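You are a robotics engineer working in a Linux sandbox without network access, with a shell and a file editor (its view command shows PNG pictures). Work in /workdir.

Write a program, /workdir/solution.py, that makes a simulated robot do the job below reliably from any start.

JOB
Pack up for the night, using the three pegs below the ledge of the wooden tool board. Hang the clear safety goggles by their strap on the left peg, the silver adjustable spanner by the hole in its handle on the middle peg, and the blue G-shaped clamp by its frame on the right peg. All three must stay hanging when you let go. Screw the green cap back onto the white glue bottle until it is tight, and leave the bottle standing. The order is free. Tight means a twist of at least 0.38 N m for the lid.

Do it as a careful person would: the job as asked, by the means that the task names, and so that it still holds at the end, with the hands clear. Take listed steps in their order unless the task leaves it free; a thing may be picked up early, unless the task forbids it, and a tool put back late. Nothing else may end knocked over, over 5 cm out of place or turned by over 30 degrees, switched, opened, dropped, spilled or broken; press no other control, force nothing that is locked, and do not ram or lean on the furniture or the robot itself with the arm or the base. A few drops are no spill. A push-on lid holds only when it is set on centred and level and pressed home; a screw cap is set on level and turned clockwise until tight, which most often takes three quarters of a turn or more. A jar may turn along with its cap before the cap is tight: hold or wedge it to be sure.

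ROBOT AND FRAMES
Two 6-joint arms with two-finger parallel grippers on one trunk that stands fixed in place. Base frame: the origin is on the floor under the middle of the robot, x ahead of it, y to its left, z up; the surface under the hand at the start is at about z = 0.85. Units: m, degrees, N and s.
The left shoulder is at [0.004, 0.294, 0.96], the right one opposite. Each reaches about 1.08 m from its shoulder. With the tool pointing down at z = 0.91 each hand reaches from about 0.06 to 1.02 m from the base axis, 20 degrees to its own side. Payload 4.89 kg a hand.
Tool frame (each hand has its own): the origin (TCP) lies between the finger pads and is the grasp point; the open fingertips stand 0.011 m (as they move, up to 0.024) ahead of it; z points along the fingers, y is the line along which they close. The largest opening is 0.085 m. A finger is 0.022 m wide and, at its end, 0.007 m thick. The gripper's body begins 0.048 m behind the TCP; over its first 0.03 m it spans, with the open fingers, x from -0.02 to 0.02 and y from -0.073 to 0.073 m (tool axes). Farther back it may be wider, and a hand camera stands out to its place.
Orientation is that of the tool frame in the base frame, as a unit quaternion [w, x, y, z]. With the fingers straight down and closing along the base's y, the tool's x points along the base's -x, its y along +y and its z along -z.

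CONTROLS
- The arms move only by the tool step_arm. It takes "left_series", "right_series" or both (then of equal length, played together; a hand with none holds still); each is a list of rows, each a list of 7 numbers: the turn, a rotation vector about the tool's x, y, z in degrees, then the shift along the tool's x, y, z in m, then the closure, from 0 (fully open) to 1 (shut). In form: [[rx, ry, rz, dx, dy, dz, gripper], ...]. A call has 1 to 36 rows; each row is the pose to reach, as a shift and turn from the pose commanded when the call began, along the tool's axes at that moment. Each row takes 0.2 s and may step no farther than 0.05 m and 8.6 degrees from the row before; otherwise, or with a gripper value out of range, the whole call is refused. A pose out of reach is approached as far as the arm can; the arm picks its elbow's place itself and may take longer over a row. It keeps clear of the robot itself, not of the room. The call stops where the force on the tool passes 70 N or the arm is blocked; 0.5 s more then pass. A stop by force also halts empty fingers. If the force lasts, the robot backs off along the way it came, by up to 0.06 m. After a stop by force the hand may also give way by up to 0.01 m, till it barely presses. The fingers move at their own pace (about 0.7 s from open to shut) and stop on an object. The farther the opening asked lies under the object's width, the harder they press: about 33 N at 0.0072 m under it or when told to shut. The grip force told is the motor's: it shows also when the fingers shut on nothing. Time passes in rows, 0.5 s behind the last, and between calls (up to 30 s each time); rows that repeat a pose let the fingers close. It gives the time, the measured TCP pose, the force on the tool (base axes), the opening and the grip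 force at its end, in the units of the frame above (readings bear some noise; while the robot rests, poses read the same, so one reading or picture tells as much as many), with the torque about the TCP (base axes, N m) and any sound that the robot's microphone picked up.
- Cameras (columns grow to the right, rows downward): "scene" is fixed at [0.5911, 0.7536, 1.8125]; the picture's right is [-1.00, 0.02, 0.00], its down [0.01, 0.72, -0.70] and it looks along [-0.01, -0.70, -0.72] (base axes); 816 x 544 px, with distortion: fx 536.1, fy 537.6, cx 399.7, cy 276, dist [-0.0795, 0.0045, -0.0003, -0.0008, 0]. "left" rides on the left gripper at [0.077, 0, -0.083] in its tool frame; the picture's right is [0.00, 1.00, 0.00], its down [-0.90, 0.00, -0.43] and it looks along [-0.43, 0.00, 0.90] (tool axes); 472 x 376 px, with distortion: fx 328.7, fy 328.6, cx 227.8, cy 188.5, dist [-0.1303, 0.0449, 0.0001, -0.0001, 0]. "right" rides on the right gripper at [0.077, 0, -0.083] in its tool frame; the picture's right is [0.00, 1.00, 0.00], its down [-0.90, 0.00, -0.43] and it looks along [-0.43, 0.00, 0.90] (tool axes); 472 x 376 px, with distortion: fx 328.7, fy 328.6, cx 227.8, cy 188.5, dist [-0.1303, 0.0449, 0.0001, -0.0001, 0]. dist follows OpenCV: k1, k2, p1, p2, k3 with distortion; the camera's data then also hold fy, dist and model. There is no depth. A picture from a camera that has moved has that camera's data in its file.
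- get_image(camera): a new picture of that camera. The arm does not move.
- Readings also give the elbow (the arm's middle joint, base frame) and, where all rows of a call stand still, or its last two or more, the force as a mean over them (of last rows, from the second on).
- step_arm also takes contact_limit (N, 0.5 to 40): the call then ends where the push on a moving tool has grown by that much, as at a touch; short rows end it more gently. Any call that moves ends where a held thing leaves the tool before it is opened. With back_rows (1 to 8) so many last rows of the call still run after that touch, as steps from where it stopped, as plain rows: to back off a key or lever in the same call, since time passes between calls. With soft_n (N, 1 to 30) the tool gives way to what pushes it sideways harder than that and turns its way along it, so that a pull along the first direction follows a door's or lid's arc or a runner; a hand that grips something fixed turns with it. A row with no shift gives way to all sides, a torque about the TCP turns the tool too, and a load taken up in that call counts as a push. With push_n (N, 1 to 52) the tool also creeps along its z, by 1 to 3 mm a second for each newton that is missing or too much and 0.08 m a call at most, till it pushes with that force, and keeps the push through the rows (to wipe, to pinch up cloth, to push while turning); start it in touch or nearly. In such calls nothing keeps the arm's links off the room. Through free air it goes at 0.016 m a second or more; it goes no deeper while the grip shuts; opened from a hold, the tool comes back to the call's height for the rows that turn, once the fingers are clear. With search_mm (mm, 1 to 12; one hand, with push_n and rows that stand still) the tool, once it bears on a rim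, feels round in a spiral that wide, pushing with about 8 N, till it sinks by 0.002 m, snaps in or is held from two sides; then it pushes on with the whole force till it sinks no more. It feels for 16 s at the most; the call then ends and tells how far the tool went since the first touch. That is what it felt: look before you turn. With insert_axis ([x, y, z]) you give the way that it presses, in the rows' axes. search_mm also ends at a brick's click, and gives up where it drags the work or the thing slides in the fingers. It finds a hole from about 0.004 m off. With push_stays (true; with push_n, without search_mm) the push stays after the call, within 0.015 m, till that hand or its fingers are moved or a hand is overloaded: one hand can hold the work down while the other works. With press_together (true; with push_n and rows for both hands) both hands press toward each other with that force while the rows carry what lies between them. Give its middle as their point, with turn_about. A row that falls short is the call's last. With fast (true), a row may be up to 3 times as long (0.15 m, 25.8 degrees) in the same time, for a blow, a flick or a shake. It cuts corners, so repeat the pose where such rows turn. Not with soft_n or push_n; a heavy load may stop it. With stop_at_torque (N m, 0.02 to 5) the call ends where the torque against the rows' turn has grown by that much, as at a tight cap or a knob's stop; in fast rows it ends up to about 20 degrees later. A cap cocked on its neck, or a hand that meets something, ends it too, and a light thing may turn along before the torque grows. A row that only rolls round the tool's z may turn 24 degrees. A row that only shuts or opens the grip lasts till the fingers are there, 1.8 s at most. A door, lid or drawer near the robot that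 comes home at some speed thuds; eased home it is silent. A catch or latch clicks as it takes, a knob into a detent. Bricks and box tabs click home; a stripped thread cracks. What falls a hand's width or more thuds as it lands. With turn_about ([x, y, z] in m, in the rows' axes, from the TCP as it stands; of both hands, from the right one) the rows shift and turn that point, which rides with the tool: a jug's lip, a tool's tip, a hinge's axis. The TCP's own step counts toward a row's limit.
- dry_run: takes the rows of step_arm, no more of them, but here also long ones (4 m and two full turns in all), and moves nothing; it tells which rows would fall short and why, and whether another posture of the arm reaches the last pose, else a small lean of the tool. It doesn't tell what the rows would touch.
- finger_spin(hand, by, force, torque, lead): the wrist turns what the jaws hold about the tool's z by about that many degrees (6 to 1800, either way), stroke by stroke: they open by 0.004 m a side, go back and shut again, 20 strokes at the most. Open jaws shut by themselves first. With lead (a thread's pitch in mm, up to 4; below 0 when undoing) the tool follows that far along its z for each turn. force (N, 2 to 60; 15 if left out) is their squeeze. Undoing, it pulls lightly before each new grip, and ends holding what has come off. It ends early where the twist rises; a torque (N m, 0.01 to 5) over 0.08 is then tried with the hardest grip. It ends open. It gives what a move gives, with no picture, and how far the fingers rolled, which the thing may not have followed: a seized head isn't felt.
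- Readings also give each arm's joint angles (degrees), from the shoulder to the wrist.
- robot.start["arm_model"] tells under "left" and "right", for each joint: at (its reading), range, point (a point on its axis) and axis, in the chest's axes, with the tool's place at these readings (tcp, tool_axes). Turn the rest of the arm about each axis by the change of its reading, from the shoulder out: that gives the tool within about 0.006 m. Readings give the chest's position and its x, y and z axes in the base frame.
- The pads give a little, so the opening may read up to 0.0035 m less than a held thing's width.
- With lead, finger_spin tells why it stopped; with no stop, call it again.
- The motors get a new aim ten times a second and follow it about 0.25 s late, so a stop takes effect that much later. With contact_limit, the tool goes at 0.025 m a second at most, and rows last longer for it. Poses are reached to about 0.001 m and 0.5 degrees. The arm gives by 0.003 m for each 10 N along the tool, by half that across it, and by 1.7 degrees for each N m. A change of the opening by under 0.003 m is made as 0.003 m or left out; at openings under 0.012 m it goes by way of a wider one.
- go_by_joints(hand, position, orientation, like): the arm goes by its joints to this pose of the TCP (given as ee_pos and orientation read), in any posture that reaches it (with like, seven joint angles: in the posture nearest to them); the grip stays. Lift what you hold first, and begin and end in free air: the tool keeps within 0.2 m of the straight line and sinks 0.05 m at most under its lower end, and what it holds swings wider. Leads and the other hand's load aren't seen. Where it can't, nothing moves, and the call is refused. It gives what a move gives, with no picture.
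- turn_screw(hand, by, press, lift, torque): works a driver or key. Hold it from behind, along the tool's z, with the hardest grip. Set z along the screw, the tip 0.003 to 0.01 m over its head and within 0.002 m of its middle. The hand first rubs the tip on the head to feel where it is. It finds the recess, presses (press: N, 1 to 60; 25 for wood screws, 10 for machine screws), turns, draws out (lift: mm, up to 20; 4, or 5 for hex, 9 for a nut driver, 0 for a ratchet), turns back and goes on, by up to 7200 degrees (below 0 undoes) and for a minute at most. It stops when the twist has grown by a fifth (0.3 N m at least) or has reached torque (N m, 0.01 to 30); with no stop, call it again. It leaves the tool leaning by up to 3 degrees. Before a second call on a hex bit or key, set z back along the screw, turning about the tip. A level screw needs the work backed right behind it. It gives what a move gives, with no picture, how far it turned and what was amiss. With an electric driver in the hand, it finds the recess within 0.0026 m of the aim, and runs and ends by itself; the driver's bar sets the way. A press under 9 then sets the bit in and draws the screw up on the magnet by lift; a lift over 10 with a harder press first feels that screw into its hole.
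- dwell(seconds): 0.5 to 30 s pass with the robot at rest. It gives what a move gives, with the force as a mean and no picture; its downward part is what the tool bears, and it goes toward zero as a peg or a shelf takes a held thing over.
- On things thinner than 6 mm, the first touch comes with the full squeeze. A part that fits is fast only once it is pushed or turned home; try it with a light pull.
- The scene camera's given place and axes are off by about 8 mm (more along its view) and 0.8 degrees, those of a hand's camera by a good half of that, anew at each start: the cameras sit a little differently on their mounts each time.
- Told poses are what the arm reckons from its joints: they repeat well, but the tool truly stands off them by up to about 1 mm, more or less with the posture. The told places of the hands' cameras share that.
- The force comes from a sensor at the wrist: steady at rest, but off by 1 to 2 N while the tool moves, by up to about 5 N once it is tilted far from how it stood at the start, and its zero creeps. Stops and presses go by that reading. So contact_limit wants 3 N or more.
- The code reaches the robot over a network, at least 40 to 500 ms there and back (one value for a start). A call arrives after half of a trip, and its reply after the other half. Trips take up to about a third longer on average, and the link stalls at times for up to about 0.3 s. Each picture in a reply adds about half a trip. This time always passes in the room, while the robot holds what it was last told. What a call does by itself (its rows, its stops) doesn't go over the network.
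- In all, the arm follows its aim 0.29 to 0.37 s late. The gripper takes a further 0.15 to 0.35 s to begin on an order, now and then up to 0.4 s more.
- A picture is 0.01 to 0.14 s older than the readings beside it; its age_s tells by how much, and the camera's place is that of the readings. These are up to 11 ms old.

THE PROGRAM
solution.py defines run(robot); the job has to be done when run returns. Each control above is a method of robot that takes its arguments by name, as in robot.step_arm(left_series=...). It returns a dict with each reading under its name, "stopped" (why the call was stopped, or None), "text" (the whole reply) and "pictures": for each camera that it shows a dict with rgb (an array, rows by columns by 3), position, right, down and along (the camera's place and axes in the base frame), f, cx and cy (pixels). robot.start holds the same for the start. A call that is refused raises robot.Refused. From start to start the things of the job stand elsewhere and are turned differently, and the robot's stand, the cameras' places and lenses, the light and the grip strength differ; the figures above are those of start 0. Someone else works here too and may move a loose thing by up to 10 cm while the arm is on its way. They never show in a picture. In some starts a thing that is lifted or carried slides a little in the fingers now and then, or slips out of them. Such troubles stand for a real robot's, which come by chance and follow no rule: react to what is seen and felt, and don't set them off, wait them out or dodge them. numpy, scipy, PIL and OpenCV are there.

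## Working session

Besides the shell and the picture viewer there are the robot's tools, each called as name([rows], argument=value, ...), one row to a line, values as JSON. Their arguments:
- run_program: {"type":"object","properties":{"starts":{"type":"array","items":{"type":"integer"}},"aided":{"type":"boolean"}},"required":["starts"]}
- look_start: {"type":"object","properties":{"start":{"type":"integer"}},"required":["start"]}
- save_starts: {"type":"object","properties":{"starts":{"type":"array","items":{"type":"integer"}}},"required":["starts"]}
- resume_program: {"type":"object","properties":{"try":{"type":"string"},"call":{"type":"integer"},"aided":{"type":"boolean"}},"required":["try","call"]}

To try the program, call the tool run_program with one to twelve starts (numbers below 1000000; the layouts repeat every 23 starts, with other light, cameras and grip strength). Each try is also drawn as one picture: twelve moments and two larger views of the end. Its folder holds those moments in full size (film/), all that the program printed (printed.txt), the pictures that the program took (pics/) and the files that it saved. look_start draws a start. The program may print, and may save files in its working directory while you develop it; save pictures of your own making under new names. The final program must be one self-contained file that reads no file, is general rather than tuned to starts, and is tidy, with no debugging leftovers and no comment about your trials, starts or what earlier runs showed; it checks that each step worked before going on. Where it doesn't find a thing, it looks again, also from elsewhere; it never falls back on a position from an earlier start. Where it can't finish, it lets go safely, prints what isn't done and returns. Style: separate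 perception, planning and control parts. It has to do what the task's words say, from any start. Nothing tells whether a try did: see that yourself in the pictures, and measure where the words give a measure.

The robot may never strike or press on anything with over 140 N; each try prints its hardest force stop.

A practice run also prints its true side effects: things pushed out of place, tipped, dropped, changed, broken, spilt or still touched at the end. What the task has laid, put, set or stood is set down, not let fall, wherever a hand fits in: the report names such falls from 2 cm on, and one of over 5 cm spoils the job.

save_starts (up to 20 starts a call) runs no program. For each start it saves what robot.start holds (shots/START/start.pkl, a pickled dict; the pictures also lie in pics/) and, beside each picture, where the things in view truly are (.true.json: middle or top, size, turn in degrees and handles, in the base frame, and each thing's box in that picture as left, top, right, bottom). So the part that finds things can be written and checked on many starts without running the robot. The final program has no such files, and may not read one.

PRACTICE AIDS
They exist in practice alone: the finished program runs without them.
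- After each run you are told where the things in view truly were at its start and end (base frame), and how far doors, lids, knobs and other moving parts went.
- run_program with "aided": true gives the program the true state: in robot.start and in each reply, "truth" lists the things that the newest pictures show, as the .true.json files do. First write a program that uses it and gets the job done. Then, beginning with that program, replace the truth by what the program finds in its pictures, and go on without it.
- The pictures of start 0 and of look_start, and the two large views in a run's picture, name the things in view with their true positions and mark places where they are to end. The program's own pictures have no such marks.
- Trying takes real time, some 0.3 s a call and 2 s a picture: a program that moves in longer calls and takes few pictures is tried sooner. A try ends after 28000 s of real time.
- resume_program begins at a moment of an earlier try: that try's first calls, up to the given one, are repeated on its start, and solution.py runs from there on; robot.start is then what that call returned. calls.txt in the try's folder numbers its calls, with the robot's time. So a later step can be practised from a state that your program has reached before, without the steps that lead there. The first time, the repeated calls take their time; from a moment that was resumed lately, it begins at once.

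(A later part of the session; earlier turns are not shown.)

```bash
cd /workdir; mkdir -p dev; cat > dev/tab.py <<'E'
import json,pickle
for s in range(40):
    t=json.load(open(f'shots/{s}/pics/000_scene.true.json'))['things']
    st=pickle.load(open(f'shots/{s}/start.pkl','rb'))
    print('==',s,st['left_ee_pos'],st['right_ee_pos'],st['pictures']['scene']['position'],st['pictures']['scene']['along'],st['pictures']['scene']['rgb'].shape,st['pictures']['left']['rgb'].shape, st['pictures']['left']['f'])
    if s<25:
      for o in sorted(t,key=lambda o:o['name']):
        print('   ',o['name'],o.get('centre',o.get('top')),o['size'],o['yaw'],o.get('tilt'),o.get('foot_top_z'),o.get('handles',''))
E
python3 dev/tab.py
```

```text
== 0 [0.3613, 0.1407, 1.299] [0.3573, -0.1511, 1.2989] [0.5911 0.7536 1.8125] [-0.0134 -0.696  -0.7179] (544, 816, 3) (376, 472, 3) 328.7
    adjustable spanner [0.34, -0.013, 0.858] [0.208, 0.056, 0.015] -9.0 0 [0.85, 0.866] [[0.303, -0.006, 0.855]]
    g clamp [0.372, -0.392, 0.863] [0.194, 0.099, 0.027] -3.0 0 [0.85, 0.877] [[0.399, -0.355, 0.86]]
    glue bottle [0.439, -0.282, 0.934] [0.06, 0.06, 0.168] -25.0 0 [0.85, 1.018] 
    left peg [1.01, 0.3, 1.229] [0.01, 0.076] -90.0 None None 
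    lid [0.33, -0.15, 0.858] [0.03, 0.03, 0.016] -90.0 0 [0.85, 0.866] 
    middle peg [1.01, 0.05, 1.229] [0.01, 0.076] -90.0 None None 
    right peg [1.01, -0.2, 1.229] [0.01, 0.076] -90.0 None None 
    safety goggles [0.344, 0.216, 0.887] [0.164, 0.159, 0.076] -92.0 1 [0.849, 0.926] 
== 1 [0.3565, 0.1539, 1.2986] [0.3391, -0.1882, 1.2989] [0.6293 0.8518 1.6664] [-0.0107 -0.7828 -0.6222] (544, 816, 3) (376, 472, 3) 328.7
    adjustable spanner [0.43, -0.02, 0.858] [0.208, 0.056, 0.015] -90.0 0 [0.85, 0.865] [[0.431, 0.017, 0.855]]
    g clamp [0.417, -0.41, 0.863] [0.194, 0.099, 0.027] 171.0 0 [0.85, 0.877] [[0.387, -0.444, 0.86]]
    glue bottle [0.476, -0.211, 0.934] [0.06, 0.06, 0.168] -93.0 0 [0.85, 1.018] 
    left peg [1.01, 0.3, 1.229] [0.01, 0.076] -90.0 None None 
    lid [0.33, -0.15, 0.858] [0.03, 0.03, 0.016] -90.0 0 [0.85, 0.866] 
    middle peg [1.01, 0.05, 1.229] [0.01, 0.076] -90.0 None None 
    right peg [1.01, -0.2, 1.229] [0.01, 0.076] -90.0 None None 
    safety goggles [0.351, 0.278, 0.887] [0.164, 0.159, 0.076] 47.0 1 [0.849, 0.926] 
== 2 [0.3631, 0.1369, 1.2986] [0.3449, -0.1776, 1.3499] [ 0.5611 -0.9506  1.641 ] [ 0.0132  0.8245 -0.5658] (544, 816, 3) (376, 472, 3) 328.7
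    adjustable spanner [0.454, -0.076, 0.858] [0.208, 0.056, 0.015] 83.0 0 [0.85, 0.865] [[0.449, -0.113, 0.855]]
    g clamp [0.383, -0.392, 0.863] [0.194, 0.099, 0.027] 100.0 0 [0.85, 0.877] [[0.341, -0.375, 0.86]]
    glue bottle [0.342, -0.097, 0.934] [0.06, 0.06, 0.168] 62.0 0 [0.85, 1.018] 
    left peg [1.01, 0.25, 1.229] [0.01, 0.076] -90.0 None None 
    middle peg [1.01, 0.0, 1.229] [0.01, 0.076] -90.0 None None 
    right peg [1.01, -0.25, 1.229] [0.01, 0.076] -90.0 None None 
    safety goggles [0.371, 0.279, 0.887] [0.164, 0.159, 0.076] 102.0 1 [0.849, 0.926] 
== 3 [0.3513, 0.1648, 1.3651] [0.3496, -0.1682, 1.2988] [ 0.2184 -0.8091  1.6334] [ 0.3779  0.7418 -0.554 ] (544, 816, 3) (376, 472, 3) 328.7
    adjustable spanner [0.436, 0.027, 0.858] [0.208, 0.056, 0.015] -3.0 0 [0.85, 0.865] [[0.399, 0.03, 0.855]]
    g clamp [0.385, -0.311, 0.863] [0.194, 0.099, 0.027] 135.0 0 [0.85, 0.877] [[0.341, -0.321, 0.86]]
    glue bottle [0.416, -0.063, 0.934] [0.06, 0.06, 0.168] 151.0 0 [0.85, 1.018] 
    left peg [1.06, 0.3, 1.229] [0.01, 0.076] -90.0 None None 
    lid [0.38, -0.15, 0.858] [0.03, 0.03, 0.016] -90.0 0 [0.85, 0.866] 
    middle peg [1.06, 0.05, 1.229] [0.01, 0.076] -90.0 None None 
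    right peg [1.06, -0.2, 1.229] [0.01, 0.076] -90.0 None None 
    safety goggles [0.392, 0.319, 0.887] [0.164, 0.159, 0.076] 81.0 1 [0.849, 0.926] 
== 4 [0.3685, 0.1214, 1.299] [0.3456, -0.1762, 1.3282] [ 0.7347 -1.2765  1.8539] [-0.1489  0.8218 -0.55  ] (544, 816, 3) (376, 472, 3) 328.7
    adjustable spanner [0.431, -0.034, 0.858] [0.208, 0.056, 0.015] -80.0 0 [0.85, 0.865] [[0.425, 0.003, 0.855]]
    g clamp [0.388, -0.41, 0.863] [0.194, 0.099, 0.027] 119.0 0 [0.85, 0.877] [[0.343, -0.407, 0.86]]
    glue bottle [0.339, -0.055, 0.934] [0.06, 0.06, 0.168] -93.0 0 [0.85, 1.018] 
    safety goggles [0.357, 0.239, 0.887] [0.164, 0.159, 0.076] -100.0 1 [0.849, 0.926] 
== 5 [0.3694, 0.1171, 1.2995] [0.3355, -0.1953, 1.3472] [0.6423 0.6942 1.8099] [-0.0387 -0.709  -0.7042] (544, 816, 3) (376, 472, 3) 328.7
    adjustable spanner [0.43, -0.07, 0.858] [0.208, 0.056, 0.015] -90.0 0 [0.85, 0.865] [[0.431, -0.033, 0.855]]
    g clamp [0.39, -0.39, 0.863] [0.194, 0.099, 0.027] 123.0 0 [0.85, 0.877] [[0.344, -0.39, 0.86]]
    glue bottle [0.48, -0.21, 0.934] [0.06, 0.06, 0.168] -90.0 0 [0.85, 1.018] 
    left peg [1.01, 0.25, 1.229] [0.01, 0.076] -90.0 None None 
    middle peg [1.01, 0.0, 1.229] [0.01, 0.076] -90.0 None None 
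    right peg [1.01, -0.25, 1.229] [0.01, 0.076] -90.0 None None 
    safety goggles [0.344, 0.163, 0.887] [0.164, 0.159, 0.076] 83.0 1 [0.849, 0.926] 
== 6 [0.373, 0.1067, 1.3586] [0.3505, -0.1663, 1.3253] [ 0.152  -1.0507  2.0563] [ 0.2917  0.6886 -0.6639] (544, 816, 3) (376, 472, 3) 328.7
    adjustable spanner [0.393, -0.079, 0.858] [0.208, 0.056, 0.015] 167.0 0 [0.85, 0.865] [[0.429, -0.088, 0.855]]
    g clamp [0.321, -0.343, 0.863] [0.194, 0.099, 0.027] 48.0 0 [0.85, 0.877] [[0.309, -0.299, 0.86]]
    glue bottle [0.48, -0.21, 0.934] [0.06, 0.06, 0.168] -90.0 0 [0.85, 1.018] 
    left peg [1.01, 0.25, 1.229] [0.01, 0.076] -90.0 None None 
    middle peg [1.01, 0.0, 1.229] [0.01, 0.076] -90.0 None None 
    right peg [1.01, -0.25, 1.229] [0.01, 0.076] -90.0 None None 
    safety goggles [0.322, 0.129, 0.887] [0.164, 0.159, 0.076] 178.0 1 [0.849, 0.926] 
== 7 [0.3645, 0.1334, 1.2983] [0.359, -0.1467, 1.2991] [ 0.545  -0.9949  2.1435] [-0.0423  0.6639 -0.7467] (544, 816, 3) (376, 472, 3) 328.7
    adjustable spanner [0.341, -0.01, 0.858] [0.208, 0.056, 0.015] 34.0 0 [0.85, 0.865] [[0.309, -0.03, 0.855]]
    g clamp [0.316, -0.347, 0.863] [0.194, 0.099, 0.027] 122.0 0 [0.85, 0.877] [[0.27, -0.347, 0.86]]
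    glue bottle [0.376, -0.17, 0.934] [0.06, 0.06, 0.168] -52.0 0 [0.85, 1.018] 
    lid [0.28, -0.2, 0.858] [0.03, 0.03, 0.016] -90.0 0 [0.85, 0.866] 
    safety goggles [0.291, 0.269, 0.887] [0.164, 0.159, 0.076] 165.0 1 [0.849, 0.926] 
== 8 [0.382, 0.07, 1.3533] [0.3903, -0.2699, 1.2984] [ 0.3929 -0.943   1.7359] [ 0.1816  0.7604 -0.6235] (544, 816, 3) (376, 472, 3) 328.7
    adjustable spanner [0.447, -0.134, 0.858] [0.208, 0.056, 0.015] -112.0 0 [0.85, 0.865] [[0.462, -0.1, 0.855]]
    g clamp [0.408, -0.422, 0.863] [0.194, 0.099, 0.027] 91.0 0 [0.85, 0.877] [[0.369, -0.399, 0.86]]
    glue bottle [0.325, -0.168, 0.934] [0.06, 0.06, 0.168] -176.0 0 [0.85, 1.018] 
    left peg [1.01, 0.2, 1.229] [0.01, 0.076] -90.0 None None 
    lid [0.33, -0.25, 0.858] [0.03, 0.03, 0.016] -90.0 0 [0.85, 0.866] 
    middle peg [1.01, -0.05, 1.229] [0.01, 0.076] -90.0 None None 
    right peg [1.01, -0.3, 1.229] [0.01, 0.076] -90.0 None None 
    safety goggles [0.364, 0.188, 0.887] [0.164, 0.159, 0.076] 5.0 1 [0.849, 0.926] 
== 9 [0.3777, 0.0899, 1.2986] [0.3827, -0.2811, 1.3361] [ 0.7305 -0.9694  1.684 ] [-0.1741  0.7945 -0.5818] (544, 816, 3) (376, 472, 3) 328.7
    adjustable spanner [0.396, -0.067, 0.858] [0.208, 0.056, 0.015] -143.0 0 [0.85, 0.865] [[0.426, -0.045, 0.855]]
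    g clamp [0.345, -0.437, 0.863] [0.194, 0.099, 0.027] -86.0 0 [0.85, 0.877] [[0.385, -0.459, 0.86]]
    glue bottle [0.48, -0.26, 0.934] [0.06, 0.06, 0.168] -90.0 0 [0.85, 1.018] 
    left peg [1.01, 0.2, 1.229] [0.01, 0.076] -90.0 None None 
    middle peg [1.01, -0.05, 1.229] [0.01, 0.076] -90.0 None None 
    right peg [1.01, -0.3, 1.229] [0.01, 0.076] -90.0 None None 
    safety goggles [0.38, 0.195, 0.887] [0.164, 0.159, 0.076] -26.0 1 [0.849, 0.926] 
== 10 [0.3773, 0.0929, 1.2991] [0.3544, -0.159, 1.3207] [ 0.4389 -0.8883  1.7486] [ 0.0914  0.7604 -0.643 ] (544, 816, 3) (376, 472, 3) 328.7
    adjustable spanner [0.329, -0.042, 0.858] [0.208, 0.056, 0.015] 89.0 0 [0.85, 0.865] [[0.327, -0.079, 0.855]]
    g clamp [0.32, -0.38, 0.863] [0.194, 0.099, 0.027] 43.0 0 [0.85, 0.877] [[0.311, -0.335, 0.86]]
    glue bottle [0.43, -0.21, 0.934] [0.06, 0.06, 0.168] -90.0 0 [0.85, 1.018] 
    left peg [0.96, 0.25, 1.229] [0.01, 0.076] -90.0 None None 
    middle peg [0.96, 0.0, 1.229] [0.01, 0.076] -90.0 None None 
    right peg [0.96, -0.25, 1.229] [0.01, 0.076] -90.0 None None 
    safety goggles [0.288, 0.277, 0.887] [0.164, 0.159, 0.076] -63.0 1 [0.849, 0.926] 
== 11 [0.3678, 0.1239, 1.2993] [0.3589, -0.147, 1.2987] [-0.1596  0.7141  2.0559] [ 0.4749 -0.487  -0.733 ] (544, 816, 3) (376, 472, 3) 328.7
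    adjustable spanner [0.439, -0.007, 0.858] [0.208, 0.056, 0.015] -92.0 0 [0.85, 0.865] [[0.441, 0.03, 0.855]]
    g clamp [0.4, -0.35, 0.863] [0.194, 0.099, 0.027] -90.0 0 [0.85, 0.877] [[0.438, -0.375, 0.86]]
    glue bottle [0.407, -0.2, 0.934] [0.06, 0.06, 0.168] -80.0 0 [0.85, 1.018] 
    left peg [1.01, 0.25, 1.229] [0.01, 0.076] -90.0 None None 
    lid [0.33, -0.2, 0.858] [0.03, 0.03, 0.016] -90.0 0 [0.85, 0.866] 
    middle peg [1.01, 0.0, 1.229] [0.01, 0.076] -90.0 None None 
    right peg [1.01, -0.25, 1.229] [0.01, 0.076] -90.0 None None 
    safety goggles [0.314, 0.314, 0.887] [0.164, 0.159, 0.076] 90.0 0 [0.849, 0.925] 
== 12 [0.3503, 0.1671, 1.3357] [0.3576, -0.1506, 1.299] [ 0.7305 -0.7991  1.8433] [-0.2059  0.6792 -0.7044] (544, 816, 3) (376, 472, 3) 328.7
    adjustable spanner [0.437, 0.009, 0.858] [0.208, 0.056, 0.015] -115.0 0 [0.85, 0.865] [[0.453, 0.042, 0.855]]
    g clamp [0.354, -0.36, 0.863] [0.194, 0.099, 0.027] 133.0 0 [0.85, 0.877] [[0.309, -0.368, 0.86]]
    glue bottle [0.478, -0.209, 0.934] [0.06, 0.06, 0.168] -169.0 0 [0.85, 1.018] 
    lid [0.33, -0.15, 0.858] [0.03, 0.03, 0.016] -90.0 0 [0.85, 0.866] 
    safety goggles [0.339, 0.291, 0.887] [0.164, 0.159, 0.076] -97.0 1 [0.849, 0.926] 
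== 13 [0.3599, 0.1449, 1.2987] [0.3521, -0.1623, 1.2991] [ 0.1011 -0.8048  1.6718] [ 0.4593  0.6719 -0.581 ] (544, 816, 3) (376, 472, 3) 328.7
    adjustable spanner [0.447, -0.078, 0.858] [0.208, 0.056, 0.015] -90.0 0 [0.85, 0.865] [[0.448, -0.041, 0.855]]
    g clamp [0.421, -0.412, 0.863] [0.194, 0.099, 0.027] 122.0 0 [0.85, 0.877] [[0.375, -0.412, 0.86]]
    glue bottle [0.337, -0.08, 0.934] [0.06, 0.06, 0.168] 56.0 0 [0.85, 1.018] 
    left peg [1.01, 0.2, 1.229] [0.01, 0.076] -90.0 None None 
    lid [0.33, -0.25, 0.858] [0.03, 0.03, 0.016] -90.0 0 [0.85, 0.866] 
    middle peg [1.01, -0.05, 1.229] [0.01, 0.076] -90.0 None None 
    right peg [1.01, -0.3, 1.229] [0.01, 0.076] -90.0 None None 
    safety goggles [0.4, 0.249, 0.887] [0.164, 0.159, 0.076] -20.0 1 [0.849, 0.926] 
== 14 [0.3566, 0.1518, 1.2985] [0.3504, -0.1662, 1.2995] [ 0.5782 -0.8992  1.7731] [-0.0162  0.7617 -0.6478] (544, 816, 3) (376, 472, 3) 328.7
    adjustable spanner [0.43, -0.02, 0.858] [0.208, 0.056, 0.015] -90.0 0 [0.85, 0.865] [[0.431, 0.017, 0.855]]
    g clamp [0.398, -0.405, 0.863] [0.194, 0.099, 0.027] -20.0 0 [0.85, 0.877] [[0.434, -0.377, 0.86]]
    glue bottle [0.356, -0.033, 0.934] [0.06, 0.06, 0.168] 3.0 0 [0.85, 1.018] 
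    left peg [1.01, 0.3, 1.229] [0.01, 0.076] -90.0 None None 
    lid [0.33, -0.15, 0.858] [0.03, 0.03, 0.016] -90.0 0 [0.85, 0.866] 
    middle peg [1.01, 0.05, 1.229] [0.01, 0.076] -90.0 None None 
    right peg [1.01, -0.2, 1.229] [0.01, 0.076] -90.0 None None 
    safety goggles [0.349, 0.249, 0.887] [0.164, 0.159, 0.076] 40.0 1 [0.849, 0.926] 
== 15 [0.3728, 0.1078, 1.299] [0.3502, -0.1674, 1.3387] [ 0.6587 -0.8574  1.7903] [-0.1568  0.7201 -0.676 ] (544, 816, 3) (376, 472, 3) 328.7
    adjustable spanner [0.348, -0.026, 0.858] [0.208, 0.056, 0.015] 43.0 0 [0.85, 0.865] [[0.32, -0.051, 0.855]]
    g clamp [0.356, -0.391, 0.863] [0.194, 0.099, 0.027] 106.0 0 [0.85, 0.877] [[0.312, -0.378, 0.86]]
    glue bottle [0.43, -0.21, 0.934] [0.06, 0.06, 0.168] -90.0 0 [0.85, 1.018] 
    safety goggles [0.324, 0.248, 0.887] [0.164, 0.159, 0.076] -70.0 1 [0.849, 0.926] 
== 16 [0.3748, 0.1001, 1.2994] [0.3856, -0.2763, 1.2987] [0.6091 0.6636 1.8184] [ 0.006  -0.6836 -0.7298] (544, 816, 3) (376, 472, 3) 328.7
    adjustable spanner [0.402, -0.123, 0.858] [0.208, 0.056, 0.015] 27.0 0 [0.85, 0.865] [[0.368, -0.139, 0.855]]
    g clamp [0.389, -0.427, 0.863] [0.194, 0.099, 0.027] 69.0 0 [0.85, 0.877] [[0.362, -0.391, 0.86]]
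    glue bottle [0.53, -0.26, 0.934] [0.06, 0.06, 0.168] -90.0 0 [0.85, 1.018] 
    left peg [1.06, 0.2, 1.229] [0.01, 0.076] -90.0 None None 
    lid [0.38, -0.25, 0.858] [0.03, 0.03, 0.016] -90.0 0 [0.85, 0.866] 
    middle peg [1.06, -0.05, 1.229] [0.01, 0.076] -90.0 None None 
    right peg [1.06, -0.3, 1.229] [0.01, 0.076] -90.0 None None 
    safety goggles [0.373, 0.11, 0.887] [0.164, 0.159, 0.076] -100.0 1 [0.849, 0.926] 
== 17 [0.3564, 0.1536, 1.2988] [0.3579, -0.1498, 1.328] [0.4374 0.8222 1.7312] [ 0.2117 -0.6718 -0.7099] (544, 816, 3) (376, 472, 3) 328.7
    adjustable spanner [0.455, 0.0, 0.858] [0.208, 0.056, 0.015] -90.0 0 [0.85, 0.865] [[0.456, 0.037, 0.855]]
    g clamp [0.468, -0.26, 0.863] [0.194, 0.099, 0.027] 87.0 0 [0.85, 0.877] [[0.431, -0.234, 0.86]]
    glue bottle [0.531, -0.052, 0.934] [0.06, 0.06, 0.168] -176.0 0 [0.85, 1.018] 
    left peg [1.06, 0.3, 1.229] [0.01, 0.076] -90.0 None None 
    middle peg [1.06, 0.05, 1.229] [0.01, 0.076] -90.0 None None 
    right peg [1.06, -0.2, 1.229] [0.01, 0.076] -90.0 None None 
    safety goggles [0.412, 0.319, 0.887] [0.164, 0.159, 0.076] 53.0 1 [0.849, 0.926] 
== 18 [0.3678, 0.1231, 1.3525] [0.3887, -0.2702, 1.2994] [0.5871 0.6899 1.7603] [-0.0179 -0.7169 -0.6969] (544, 816, 3) (376, 472, 3) 328.7
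    adjustable spanner [0.408, -0.088, 0.858] [0.208, 0.056, 0.015] 36.0 0 [0.85, 0.865] [[0.377, -0.109, 0.855]]
    g clamp [0.351, -0.459, 0.863] [0.194, 0.099, 0.027] -48.0 0 [0.85, 0.877] [[0.396, -0.452, 0.86]]
    glue bottle [0.428, -0.256, 0.934] [0.06, 0.06, 0.168] -106.0 0 [0.85, 1.018] 
    left peg [1.01, 0.2, 1.229] [0.01, 0.076] -90.0 None None 
    lid [0.33, -0.25, 0.858] [0.03, 0.03, 0.016] -90.0 0 [0.85, 0.866] 
    middle peg [1.01, -0.05, 1.229] [0.01, 0.076] -90.0 None None 
    right peg [1.01, -0.3, 1.229] [0.01, 0.076] -90.0 None None 
    safety goggles [0.338, 0.156, 0.887] [0.164, 0.159, 0.076] -174.0 1 [0.849, 0.926] 
== 19 [0.3557, 0.1543, 1.2993] [0.3665, -0.1274, 1.3538] [0.6761 0.6948 1.9038] [-0.1375 -0.6086 -0.7815] (544, 816, 3) (376, 472, 3) 328.7
    adjustable spanner [0.376, 0.05, 0.858] [0.208, 0.056, 0.015] -72.0 0 [0.85, 0.865] [[0.365, 0.086, 0.855]]
    g clamp [0.36, -0.321, 0.863] [0.194, 0.099, 0.027] 27.0 0 [0.85, 0.877] [[0.365, -0.276, 0.86]]
    glue bottle [0.473, -0.11, 0.934] [0.06, 0.06, 0.168] 158.0 0 [0.85, 1.018] 
    safety goggles [0.35, 0.324, 0.887] [0.164, 0.159, 0.076] -121.0 1 [0.849, 0.926] 
== 20 [0.3663, 0.1289, 1.3457] [0.3572, -0.1522, 1.3464] [0.6105 0.8567 1.6815] [ 0.0719 -0.7675 -0.637 ] (544, 816, 3) (376, 472, 3) 328.7
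    adjustable spanner [0.453, 0.034, 0.858] [0.208, 0.056, 0.015] 1.0 0 [0.85, 0.865] [[0.416, 0.034, 0.855]]
    g clamp [0.388, -0.282, 0.863] [0.194, 0.099, 0.027] -163.0 0 [0.85, 0.877] [[0.376, -0.326, 0.86]]
    glue bottle [0.497, -0.099, 0.934] [0.06, 0.06, 0.168] 40.0 0 [0.85, 1.018] 
    left peg [1.06, 0.3, 1.229] [0.01, 0.076] -90.0 None None 
    middle peg [1.06, 0.05, 1.229] [0.01, 0.076] -90.0 None None 
    right peg [1.06, -0.2, 1.229] [0.01, 0.076] -90.0 None None 
    safety goggles [0.417, 0.253, 0.887] [0.164, 0.159, 0.076] 87.0 1 [0.849, 0.926] 
== 21 [0.3658, 0.1294, 1.2987] [0.3488, -0.1705, 1.3381] [0.6138 0.7395 1.7825] [-0.0042 -0.6988 -0.7153] (544, 816, 3) (376, 472, 3) 328.7
    adjustable spanner [0.447, -0.008, 0.858] [0.208, 0.056, 0.015] -66.0 0 [0.85, 0.865] [[0.433, 0.026, 0.855]]
    g clamp [0.337, -0.354, 0.863] [0.194, 0.099, 0.027] 155.0 0 [0.85, 0.877] [[0.298, -0.378, 0.86]]
    glue bottle [0.396, -0.192, 0.934] [0.06, 0.06, 0.168] -179.0 0 [0.85, 1.018] 
    left peg [1.01, 0.25, 1.229] [0.01, 0.076] -90.0 None None 
    middle peg [1.01, 0.0, 1.229] [0.01, 0.076] -90.0 None None 
    right peg [1.01, -0.25, 1.229] [0.01, 0.076] -90.0 None None 
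    safety goggles [0.411, 0.253, 0.887] [0.164, 0.159, 0.076] -14.0 1 [0.849, 0.926] 
== 22 [0.3792, 0.0809, 1.3294] [0.3499, -0.1679, 1.2991] [ 0.7209 -0.7987  1.749 ] [-0.2242  0.7274 -0.6486] (544, 816, 3) (376, 472, 3) 328.7
    adjustable spanner [0.378, -0.095, 0.858] [0.208, 0.056, 0.015] -89.0 0 [0.85, 0.865] [[0.378, -0.058, 0.855]]
    g clamp [0.327, -0.345, 0.863] [0.194, 0.099, 0.027] 7.0 0 [0.85, 0.877] [[0.347, -0.304, 0.86]]
    glue bottle [0.258, -0.137, 0.934] [0.06, 0.06, 0.168] -68.0 0 [0.85, 1.018] 
    safety goggles [0.31, 0.266, 0.887] [0.164, 0.159, 0.076] 57.0 1 [0.849, 0.926] 
== 23 [0.3714, 0.1155, 1.3333] [0.3325, -0.2, 1.3252] [ 0.7141 -0.8416  1.8478] [-0.1767  0.7058 -0.686 ] (544, 816, 3) (376, 472, 3) 328.7
    adjustable spanner [0.34, -0.013, 0.858] [0.208, 0.056, 0.015] -9.0 0 [0.85, 0.866] [[0.303, -0.006, 0.855]]
    g clamp [0.372, -0.392, 0.863] [0.194, 0.099, 0.027] -3.0 0 [0.85, 0.877] [[0.399, -0.355, 0.86]]
    glue bottle [0.439, -0.282, 0.934] [0.06, 0.06, 0.168] -25.0 0 [0.85, 1.018] 
    safety goggles [0.344, 0.216, 0.887] [0.164, 0.159, 0.076] -92.0 1 [0.849, 0.926] 
== 24 [0.3619, 0.1392, 1.3453] [0.3408, -0.1855, 1.2991] [ 0.5416 -0.8841  1.7464] [ 0.0384  0.7695 -0.6374] (544, 816, 3) (376, 472, 3) 328.7
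    adjustable spanner [0.43, -0.02, 0.858] [0.208, 0.056, 0.015] -90.0 0 [0.85, 0.865] [[0.431, 0.017, 0.855]]
    g clamp [0.417, -0.41, 0.863] [0.194, 0.099, 0.027] 171.0 0 [0.85, 0.877] [[0.387, -0.444, 0.86]]
    glue bottle [0.476, -0.211, 0.934] [0.06, 0.06, 0.168] -93.0 0 [0.85, 1.018] 
    left peg [1.01, 0.3, 1.229] [0.01, 0.076] -90.0 None None 
    lid [0.33, -0.15, 0.858] [0.03, 0.03, 0.016] -90.0 0 [0.85, 0.866] 
    middle peg [1.01, 0.05, 1.229] [0.01, 0.076] -90.0 None None 
    right peg [1.01, -0.2, 1.229] [0.01, 0.076] -90.0 None None 
    safety goggles [0.351, 0.278, 0.887] [0.164, 0.159, 0.076] 47.0 1 [0.849, 0.926] 
== 25 [0.3642, 0.1342, 1.335] [0.3376, -0.1914, 1.3549] [ 0.2612 -1.5487  2.0522] [ 0.1818  0.8205 -0.542 ] (544, 816, 3) (376, 472, 3) 328.7
== 26 [0.3646, 0.133, 1.2991] [0.3633, -0.1354, 1.3362] [ 0.5333 -0.9978  2.0866] [ 0.0475  0.7025 -0.7101] (544, 816, 3) (376, 472, 3) 328.7
== 27 [0.3719, 0.1109, 1.2988] [0.3619, -0.1405, 1.2986] [ 0.3226 -1.1979  1.9546] [ 0.1822  0.769  -0.6127] (544, 816, 3) (376, 472, 3) 328.7
== 28 [0.3681, 0.1225, 1.3423] [0.3515, -0.1646, 1.3442] [ 0.3907 -0.8313  1.8875] [ 0.1796  0.6714 -0.719 ] (544, 816, 3) (376, 472, 3) 328.7
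== 29 [0.3769, 0.0954, 1.3562] [0.3491, -0.1692, 1.299] [ 0.6175 -0.8535  1.8424] [-0.0651  0.7222 -0.6886] (544, 816, 3) (376, 472, 3) 328.7
== 30 [0.351, 0.1662, 1.2983] [0.3649, -0.1318, 1.3372] [ 0.2381 -0.7916  1.7959] [ 0.2861  0.6835 -0.6715] (544, 816, 3) (376, 472, 3) 328.7
== 31 [0.3651, 0.1302, 1.3476] [0.3434, -0.1809, 1.2987] [ 0.3035 -0.9729  1.6548] [ 0.2558  0.7897 -0.5576] (544, 816, 3) (376, 472, 3) 328.7
== 32 [0.3723, 0.1091, 1.2992] [0.3341, -0.1967, 1.2987] [ 0.1559 -0.9008  1.657 ] [ 0.383   0.7232 -0.5747] (544, 816, 3) (376, 472, 3) 328.7
== 33 [0.3634, 0.1372, 1.299] [0.3327, -0.1987, 1.3644] [ 0.784  -0.8166  1.7819] [-0.2861  0.6887 -0.6662] (544, 816, 3) (376, 472, 3) 328.7
== 34 [0.3564, 0.1534, 1.2989] [0.334, -0.197, 1.299] [0.5422 0.8065 1.7491] [ 0.038  -0.706  -0.7072] (544, 816, 3) (376, 472, 3) 328.7
== 35 [0.3703, 0.1168, 1.2991] [0.344, -0.1787, 1.2989] [ 0.327  -0.788   1.8414] [ 0.2322  0.6778 -0.6977] (544, 816, 3) (376, 472, 3) 328.7
== 36 [0.361, 0.1434, 1.2998] [0.3435, -0.18, 1.3198] [ 0.6484 -0.9658  1.6215] [-0.0444  0.829  -0.5575] (544, 816, 3) (376, 472, 3) 328.7
== 37 [0.3686, 0.1207, 1.2991] [0.3489, -0.1699, 1.299] [ 0.3373 -1.185   1.9346] [ 0.1691  0.7848 -0.5962] (544, 816, 3) (376, 472, 3) 328.7
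== 38 [0.3731, 0.1057, 1.353] [0.4028, -0.2502, 1.2984] [ 0.4729 -0.8487  1.8154] [ 0.0505  0.7159 -0.6964] (544, 816, 3) (376, 472, 3) 328.7
== 39 [0.3706, 0.1152, 1.2989] [0.3778, -0.2867, 1.2987] [ 0.4093 -1.0153  1.7137] [ 0.1894  0.7868 -0.5874] (544, 816, 3) (376, 472, 3) 328.7
```

```bash
cd /workdir; mkdir -p v; cat > dev/mont.py <<'E'
import sys,cv2,numpy as np
def mont(ims,cols,scale=1.0):
    ims=[cv2.resize(i,None,fx=scale,fy=scale,interpolation=cv2.INTER_AREA if scale<1 else cv2.INTER_CUBIC) for i in ims]
    h=max(i.shape[0] for i in ims);w=max(i.shape[1] for i in ims)
    rows=(len(ims)+cols-1)//cols
    out=np.zeros((rows*h,cols*w,3),np.uint8)
    for k,i in enumerate(ims):
        if i.ndim==2: i=cv2.cvtColor(i,cv2.COLOR_GRAY2BGR)
        out[k//cols*h:k//cols*h+i.shape[0],k%cols*w:k%cols*w+i.shape[1]]=i
    return out
if __name__=='__main__':
    out,cols,scale=sys.argv[1],int(sys.argv[2]),float(sys.argv[3])
    ims=[]
    for f in sys.argv[4:]:
        i=cv2.imread(f)
        cv2.putText(i,'/'.join(f.replace('/pics','').split('/')[-2:]),(3,14),0,0.45,(0,255,255),1,cv2.LINE_AA)
        ims.append(i)
    cv2.imwrite(out,mont(ims,cols,scale))
E
python3 dev/mont.py v/a.png 2 1 shots/{2,3,4,7,11,12}/pics/000_scene.png; python3 dev/mont.py v/b.png 4 1 shots/{1,2,3,4,5,6}/pics/000_{right,left}.png
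```

```text
(no output)
```

View /workdir/v/a.png

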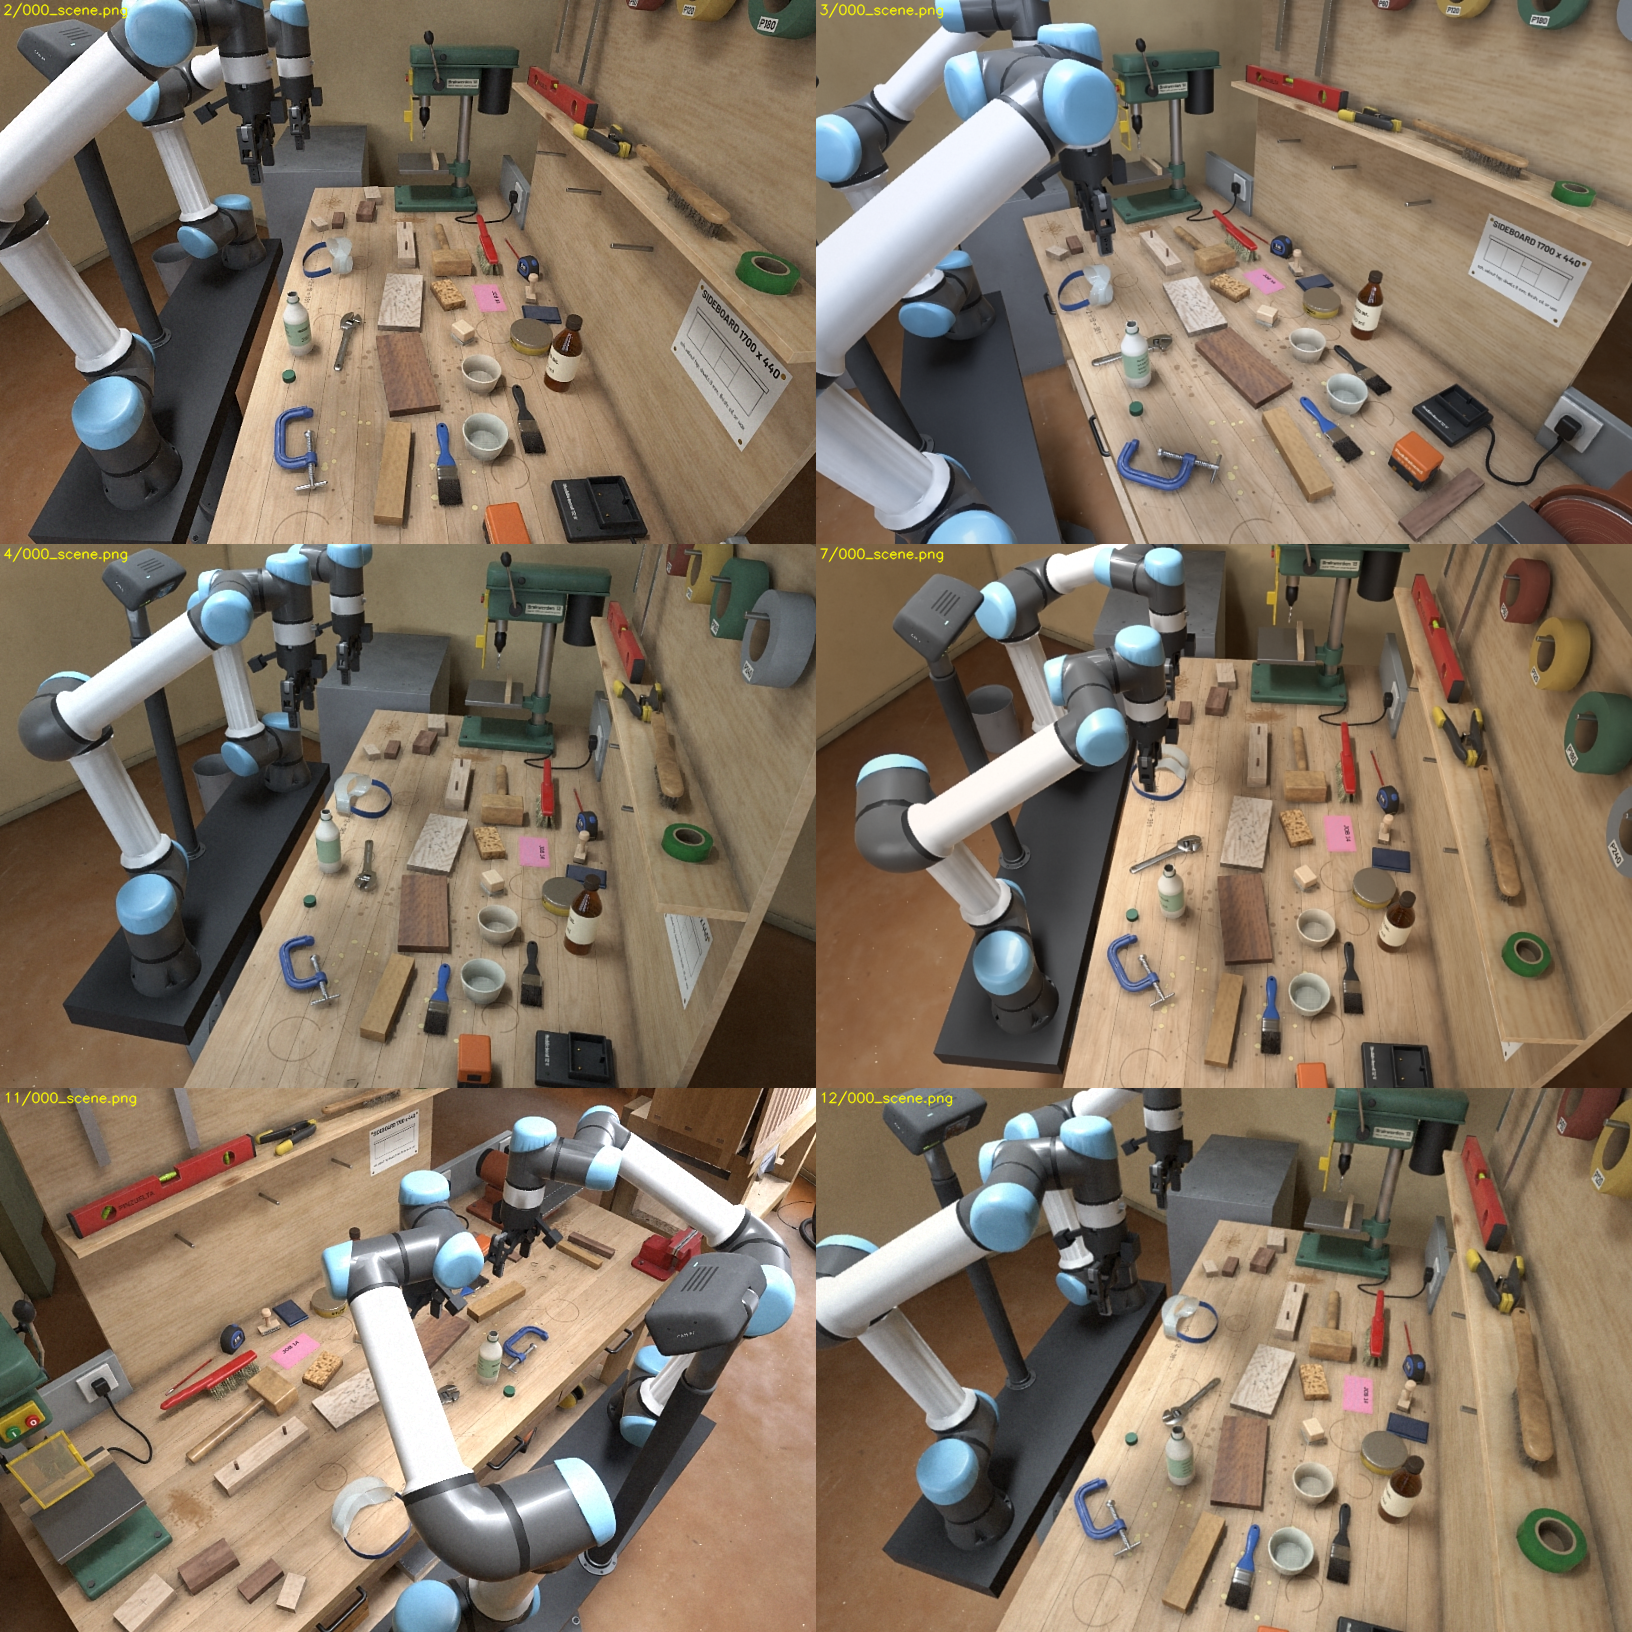

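View /workdir/v/b.png

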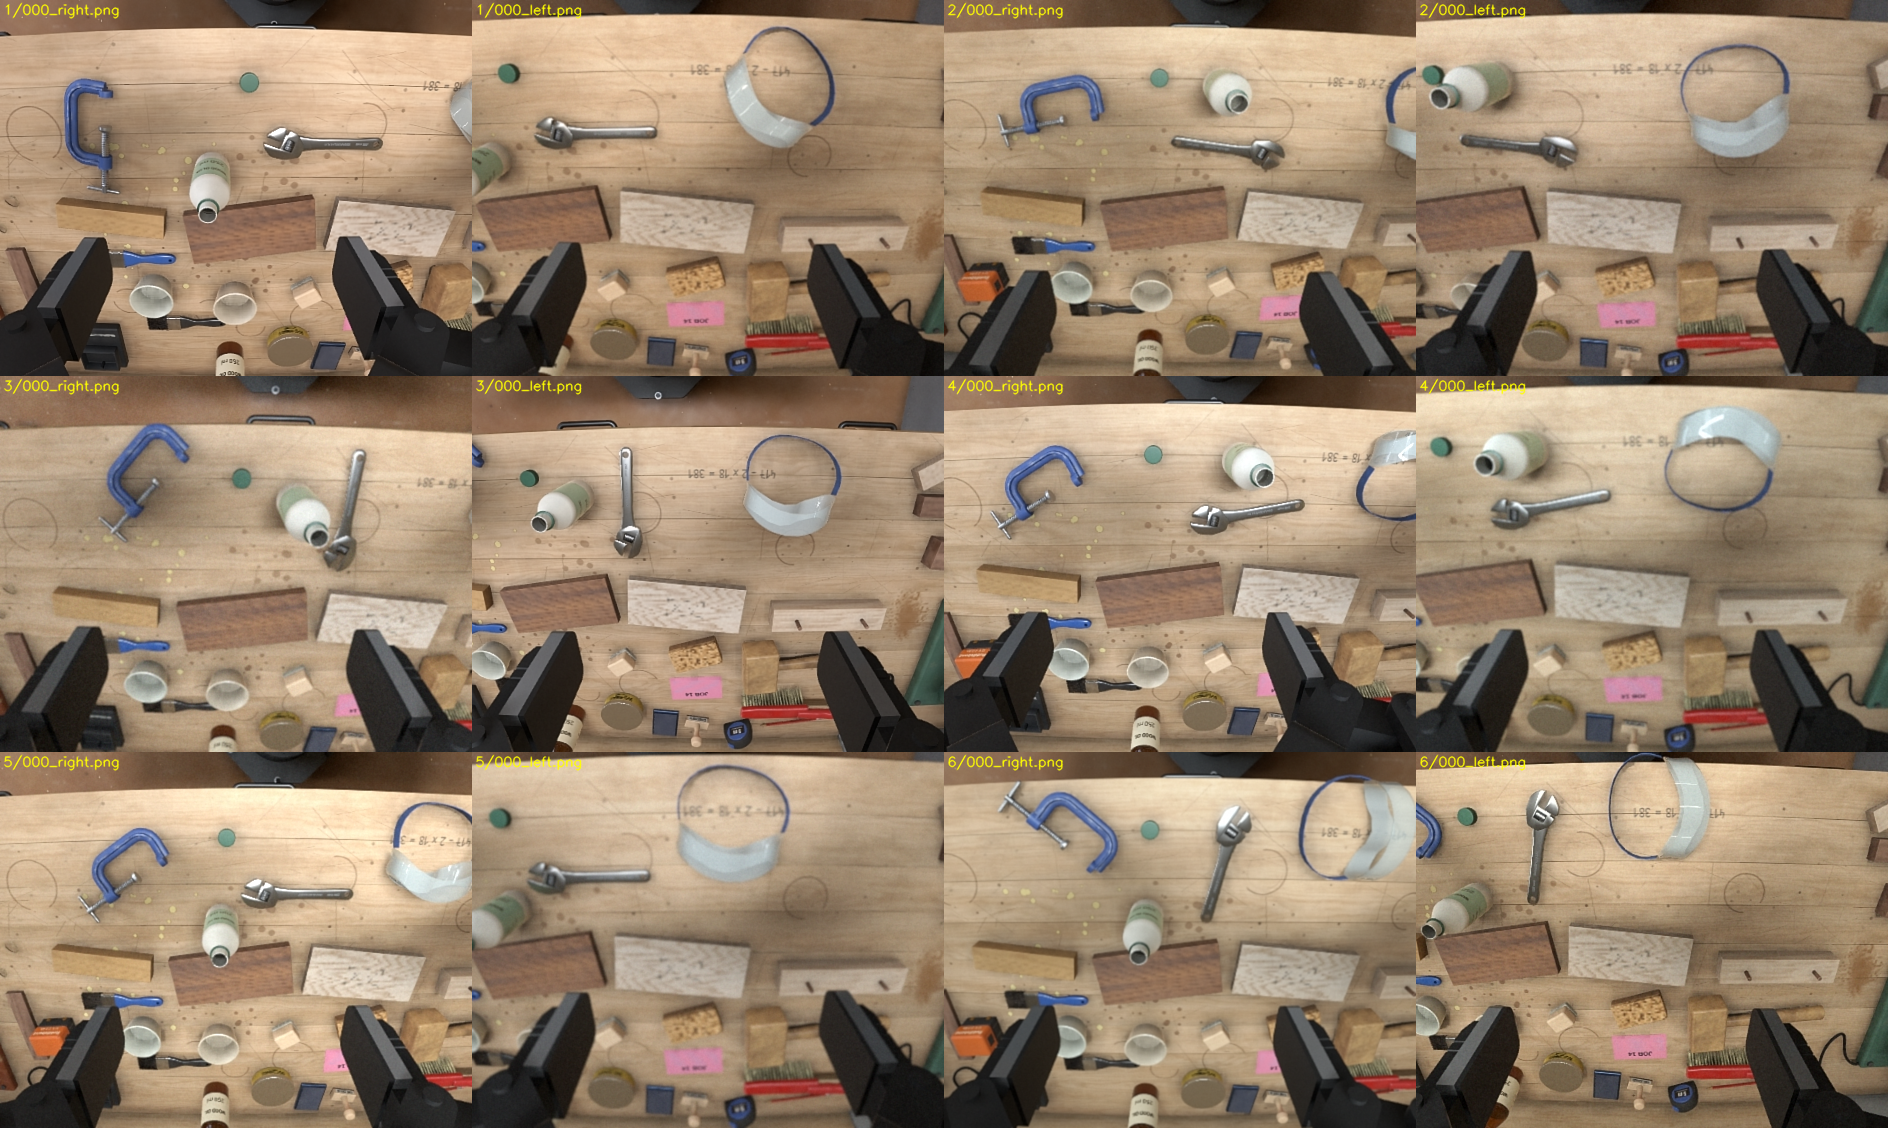

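```bash
cd /workdir; cat > dev/mounts.py <<'E'
import pickle,numpy as np
from scipy.spatial.transform import Rotation as Ro
np.set_printoptions(precision=4,suppress=True,linewidth=200)
for s in range(0,14):
    st=pickle.load(open(f'shots/{s}/start.pkl','rb'))
    for h in ('left','right'):
        q=st[h+'_orientation'];R=Ro.from_quat(q[1:]+q[:1]).as_matrix();p=np.array(st[h+'_ee_pos'])
        c=st['pictures'][h]
        print(s,h[0],R.T@(c['position']-p),R.T@c['along'],R.T@c['right'],c['f'],c['fy'],c['cx'],c['cy'],c['dist'][:2])
import json
L=[]
for s in range(23):
    t=json.load(open(f'shots/{s}/pics/000_right.true.json'))['things']+json.load(open(f'shots/{s}/pics/000_left.true.json'))['things']
    L.append([o['centre'][:2] for o in t if o['name']=='lid'][0])
print(list(enumerate(L)))
E
python3 dev/mounts.py; ls runs/002_start1 runs
```

```text
0 l [ 0.0769 -0.0008 -0.0823] [-0.4293 -0.0006  0.9032] [-0.0003  1.      0.0005] 328.7 328.6 227.8 188.5 [-0.1303  0.0449]
0 r [ 0.0782  0.     -0.0833] [-0.4297  0.0002  0.903 ] [-0.0007  1.     -0.0007] 328.7 328.6 227.8 188.5 [-0.1303  0.0449]
1 l [ 0.0764  0.0003 -0.0822] [-0.4309 -0.0001  0.9024] [0.0009 1.     0.0005] 328.7 328.6 227.8 188.5 [-0.1303  0.0449]
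1 r [ 0.0755  0.0001 -0.0828] [-0.4296 -0.0006  0.903 ] [0.0007 1.     0.0011] 328.7 328.6 227.8 188.5 [-0.1303  0.0449]
2 l [ 0.0775  0.0006 -0.0821] [-0.4314 -0.0003  0.9021] [-0.0007  1.     -0.    ] 328.7 328.6 227.8 188.5 [-0.1303  0.0449]
2 r [ 0.0768  0.0009 -0.0831] [-0.4304 -0.001   0.9027] [-0.0007  1.      0.0007] 328.7 328.6 227.8 188.5 [-0.1303  0.0449]
3 l [ 0.0762  0.0002 -0.0823] [-0.4317 -0.0006  0.902 ] [-0.0012  1.      0.0001] 328.7 328.6 227.8 188.5 [-0.1303  0.0449]
3 r [ 0.076  -0.0011 -0.0831] [-0.431  -0.0003  0.9024] [-0.0009  1.     -0.0001] 328.7 328.6 227.8 188.5 [-0.1303  0.0449]
4 l [ 0.0763  0.0004 -0.0823] [-0.43   -0.0007  0.9029] [-0.0013  1.      0.0002] 328.7 328.6 227.8 188.5 [-0.1303  0.0449]
4 r [ 0.0759 -0.0003 -0.0833] [-0.4307 -0.0015  0.9025] [-0.0016  1.      0.0007] 328.7 328.6 227.8 188.5 [-0.1303  0.0449]
5 l [ 0.0762 -0.0001 -0.0825] [-0.4282 -0.0024  0.9037] [0.0001 1.     0.0027] 328.7 328.6 227.8 188.5 [-0.1303  0.0449]
5 r [ 0.0762 -0.0014 -0.0831] [-0.4281 -0.0005  0.9038] [0.0014 1.     0.0012] 328.7 328.6 227.8 188.5 [-0.1303  0.0449]
6 l [ 0.0773  0.0003 -0.0825] [-0.4297 -0.0006  0.903 ] [-0.0001  1.      0.0006] 328.7 328.6 227.8 188.5 [-0.1303  0.0449]
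6 r [ 0.0771  0.001  -0.0832] [-0.4304 -0.0007  0.9026] [0.0004 1.     0.001 ] 328.7 328.6 227.8 188.5 [-0.1303  0.0449]
7 l [ 0.0768  0.0001 -0.0825] [-0.4278  0.0006  0.9039] [0.0025 1.     0.0006] 328.7 328.6 227.8 188.5 [-0.1303  0.0449]
7 r [ 0.0758 -0.0008 -0.0829] [-0.4286  0.0003  0.9035] [0.0023 1.     0.0008] 328.7 328.6 227.8 188.5 [-0.1303  0.0449]
8 l [ 0.0768  0.0004 -0.0824] [-0.4307  0.001   0.9025] [-0.0005  1.     -0.0013] 328.7 328.6 227.8 188.5 [-0.1303  0.0449]
8 r [ 0.0761  0.0007 -0.0828] [-0.4312  0.0003  0.9022] [-0.0005  1.     -0.0007] 328.7 328.6 227.8 188.5 [-0.1303  0.0449]
9 l [ 0.0776 -0.     -0.0824] [-0.4305 -0.0006  0.9026] [-0.0013  1.      0.0001] 328.7 328.6 227.8 188.5 [-0.1303  0.0449]
9 r [ 0.0779  0.0004 -0.0833] [-0.4304  0.0004  0.9027] [-0.0003  1.     -0.0005] 328.7 328.6 227.8 188.5 [-0.1303  0.0449]
10 l [ 0.0764 -0.0004 -0.0813] [-0.4291 -0.0007  0.9032] [-0.0019  1.     -0.0001] 328.7 328.6 227.8 188.5 [-0.1303  0.0449]
10 r [ 0.0777 -0.0004 -0.0832] [-0.4288 -0.0002  0.9034] [-0.0017  1.     -0.0006] 328.7 328.6 227.8 188.5 [-0.1303  0.0449]
11 l [ 0.0765 -0.0004 -0.0824] [-0.4307 -0.0012  0.9025] [-0.0007  1.      0.001 ] 328.7 328.6 227.8 188.5 [-0.1303  0.0449]
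11 r [ 0.0776 -0.001  -0.0835] [-0.4309 -0.0005  0.9024] [-0.001   1.      0.0002] 328.7 328.6 227.8 188.5 [-0.1303  0.0449]
12 l [ 0.0771  0.0007 -0.0823] [-0.4313 -0.0006  0.9022] [0.0001 1.     0.0006] 328.7 328.6 227.8 188.5 [-0.1303  0.0449]
12 r [ 0.076   0.0011 -0.0831] [-0.4302  0.0002  0.9028] [0.0009 1.     0.0002] 328.7 328.6 227.8 188.5 [-0.1303  0.0449]
13 l [ 0.0761 -0.0005 -0.0823] [-0.4298  0.001   0.9029] [-0.0003  1.     -0.0012] 328.7 328.6 227.8 188.5 [-0.1303  0.0449]
13 r [ 0.0763 -0.0016 -0.0822] [-0.4295  0.002   0.9031] [-0.0005  1.     -0.0024] 328.7 328.6 227.8 188.5 [-0.1303  0.0449]
runs:
002_start1

runs/002_start1:
picsTraceback (most recent call last):
  File "/workdir/dev/mounts.py", line 14, in <module>
    L.append([o['centre'][:2] for o in t if o['name']=='lid'][0])
             ~~~~~~~~~~~~~~~~~~~~~~~~~~~~~~~~~~~~~~~~~~~~~~~~^^^
IndexError: list index out of range
```

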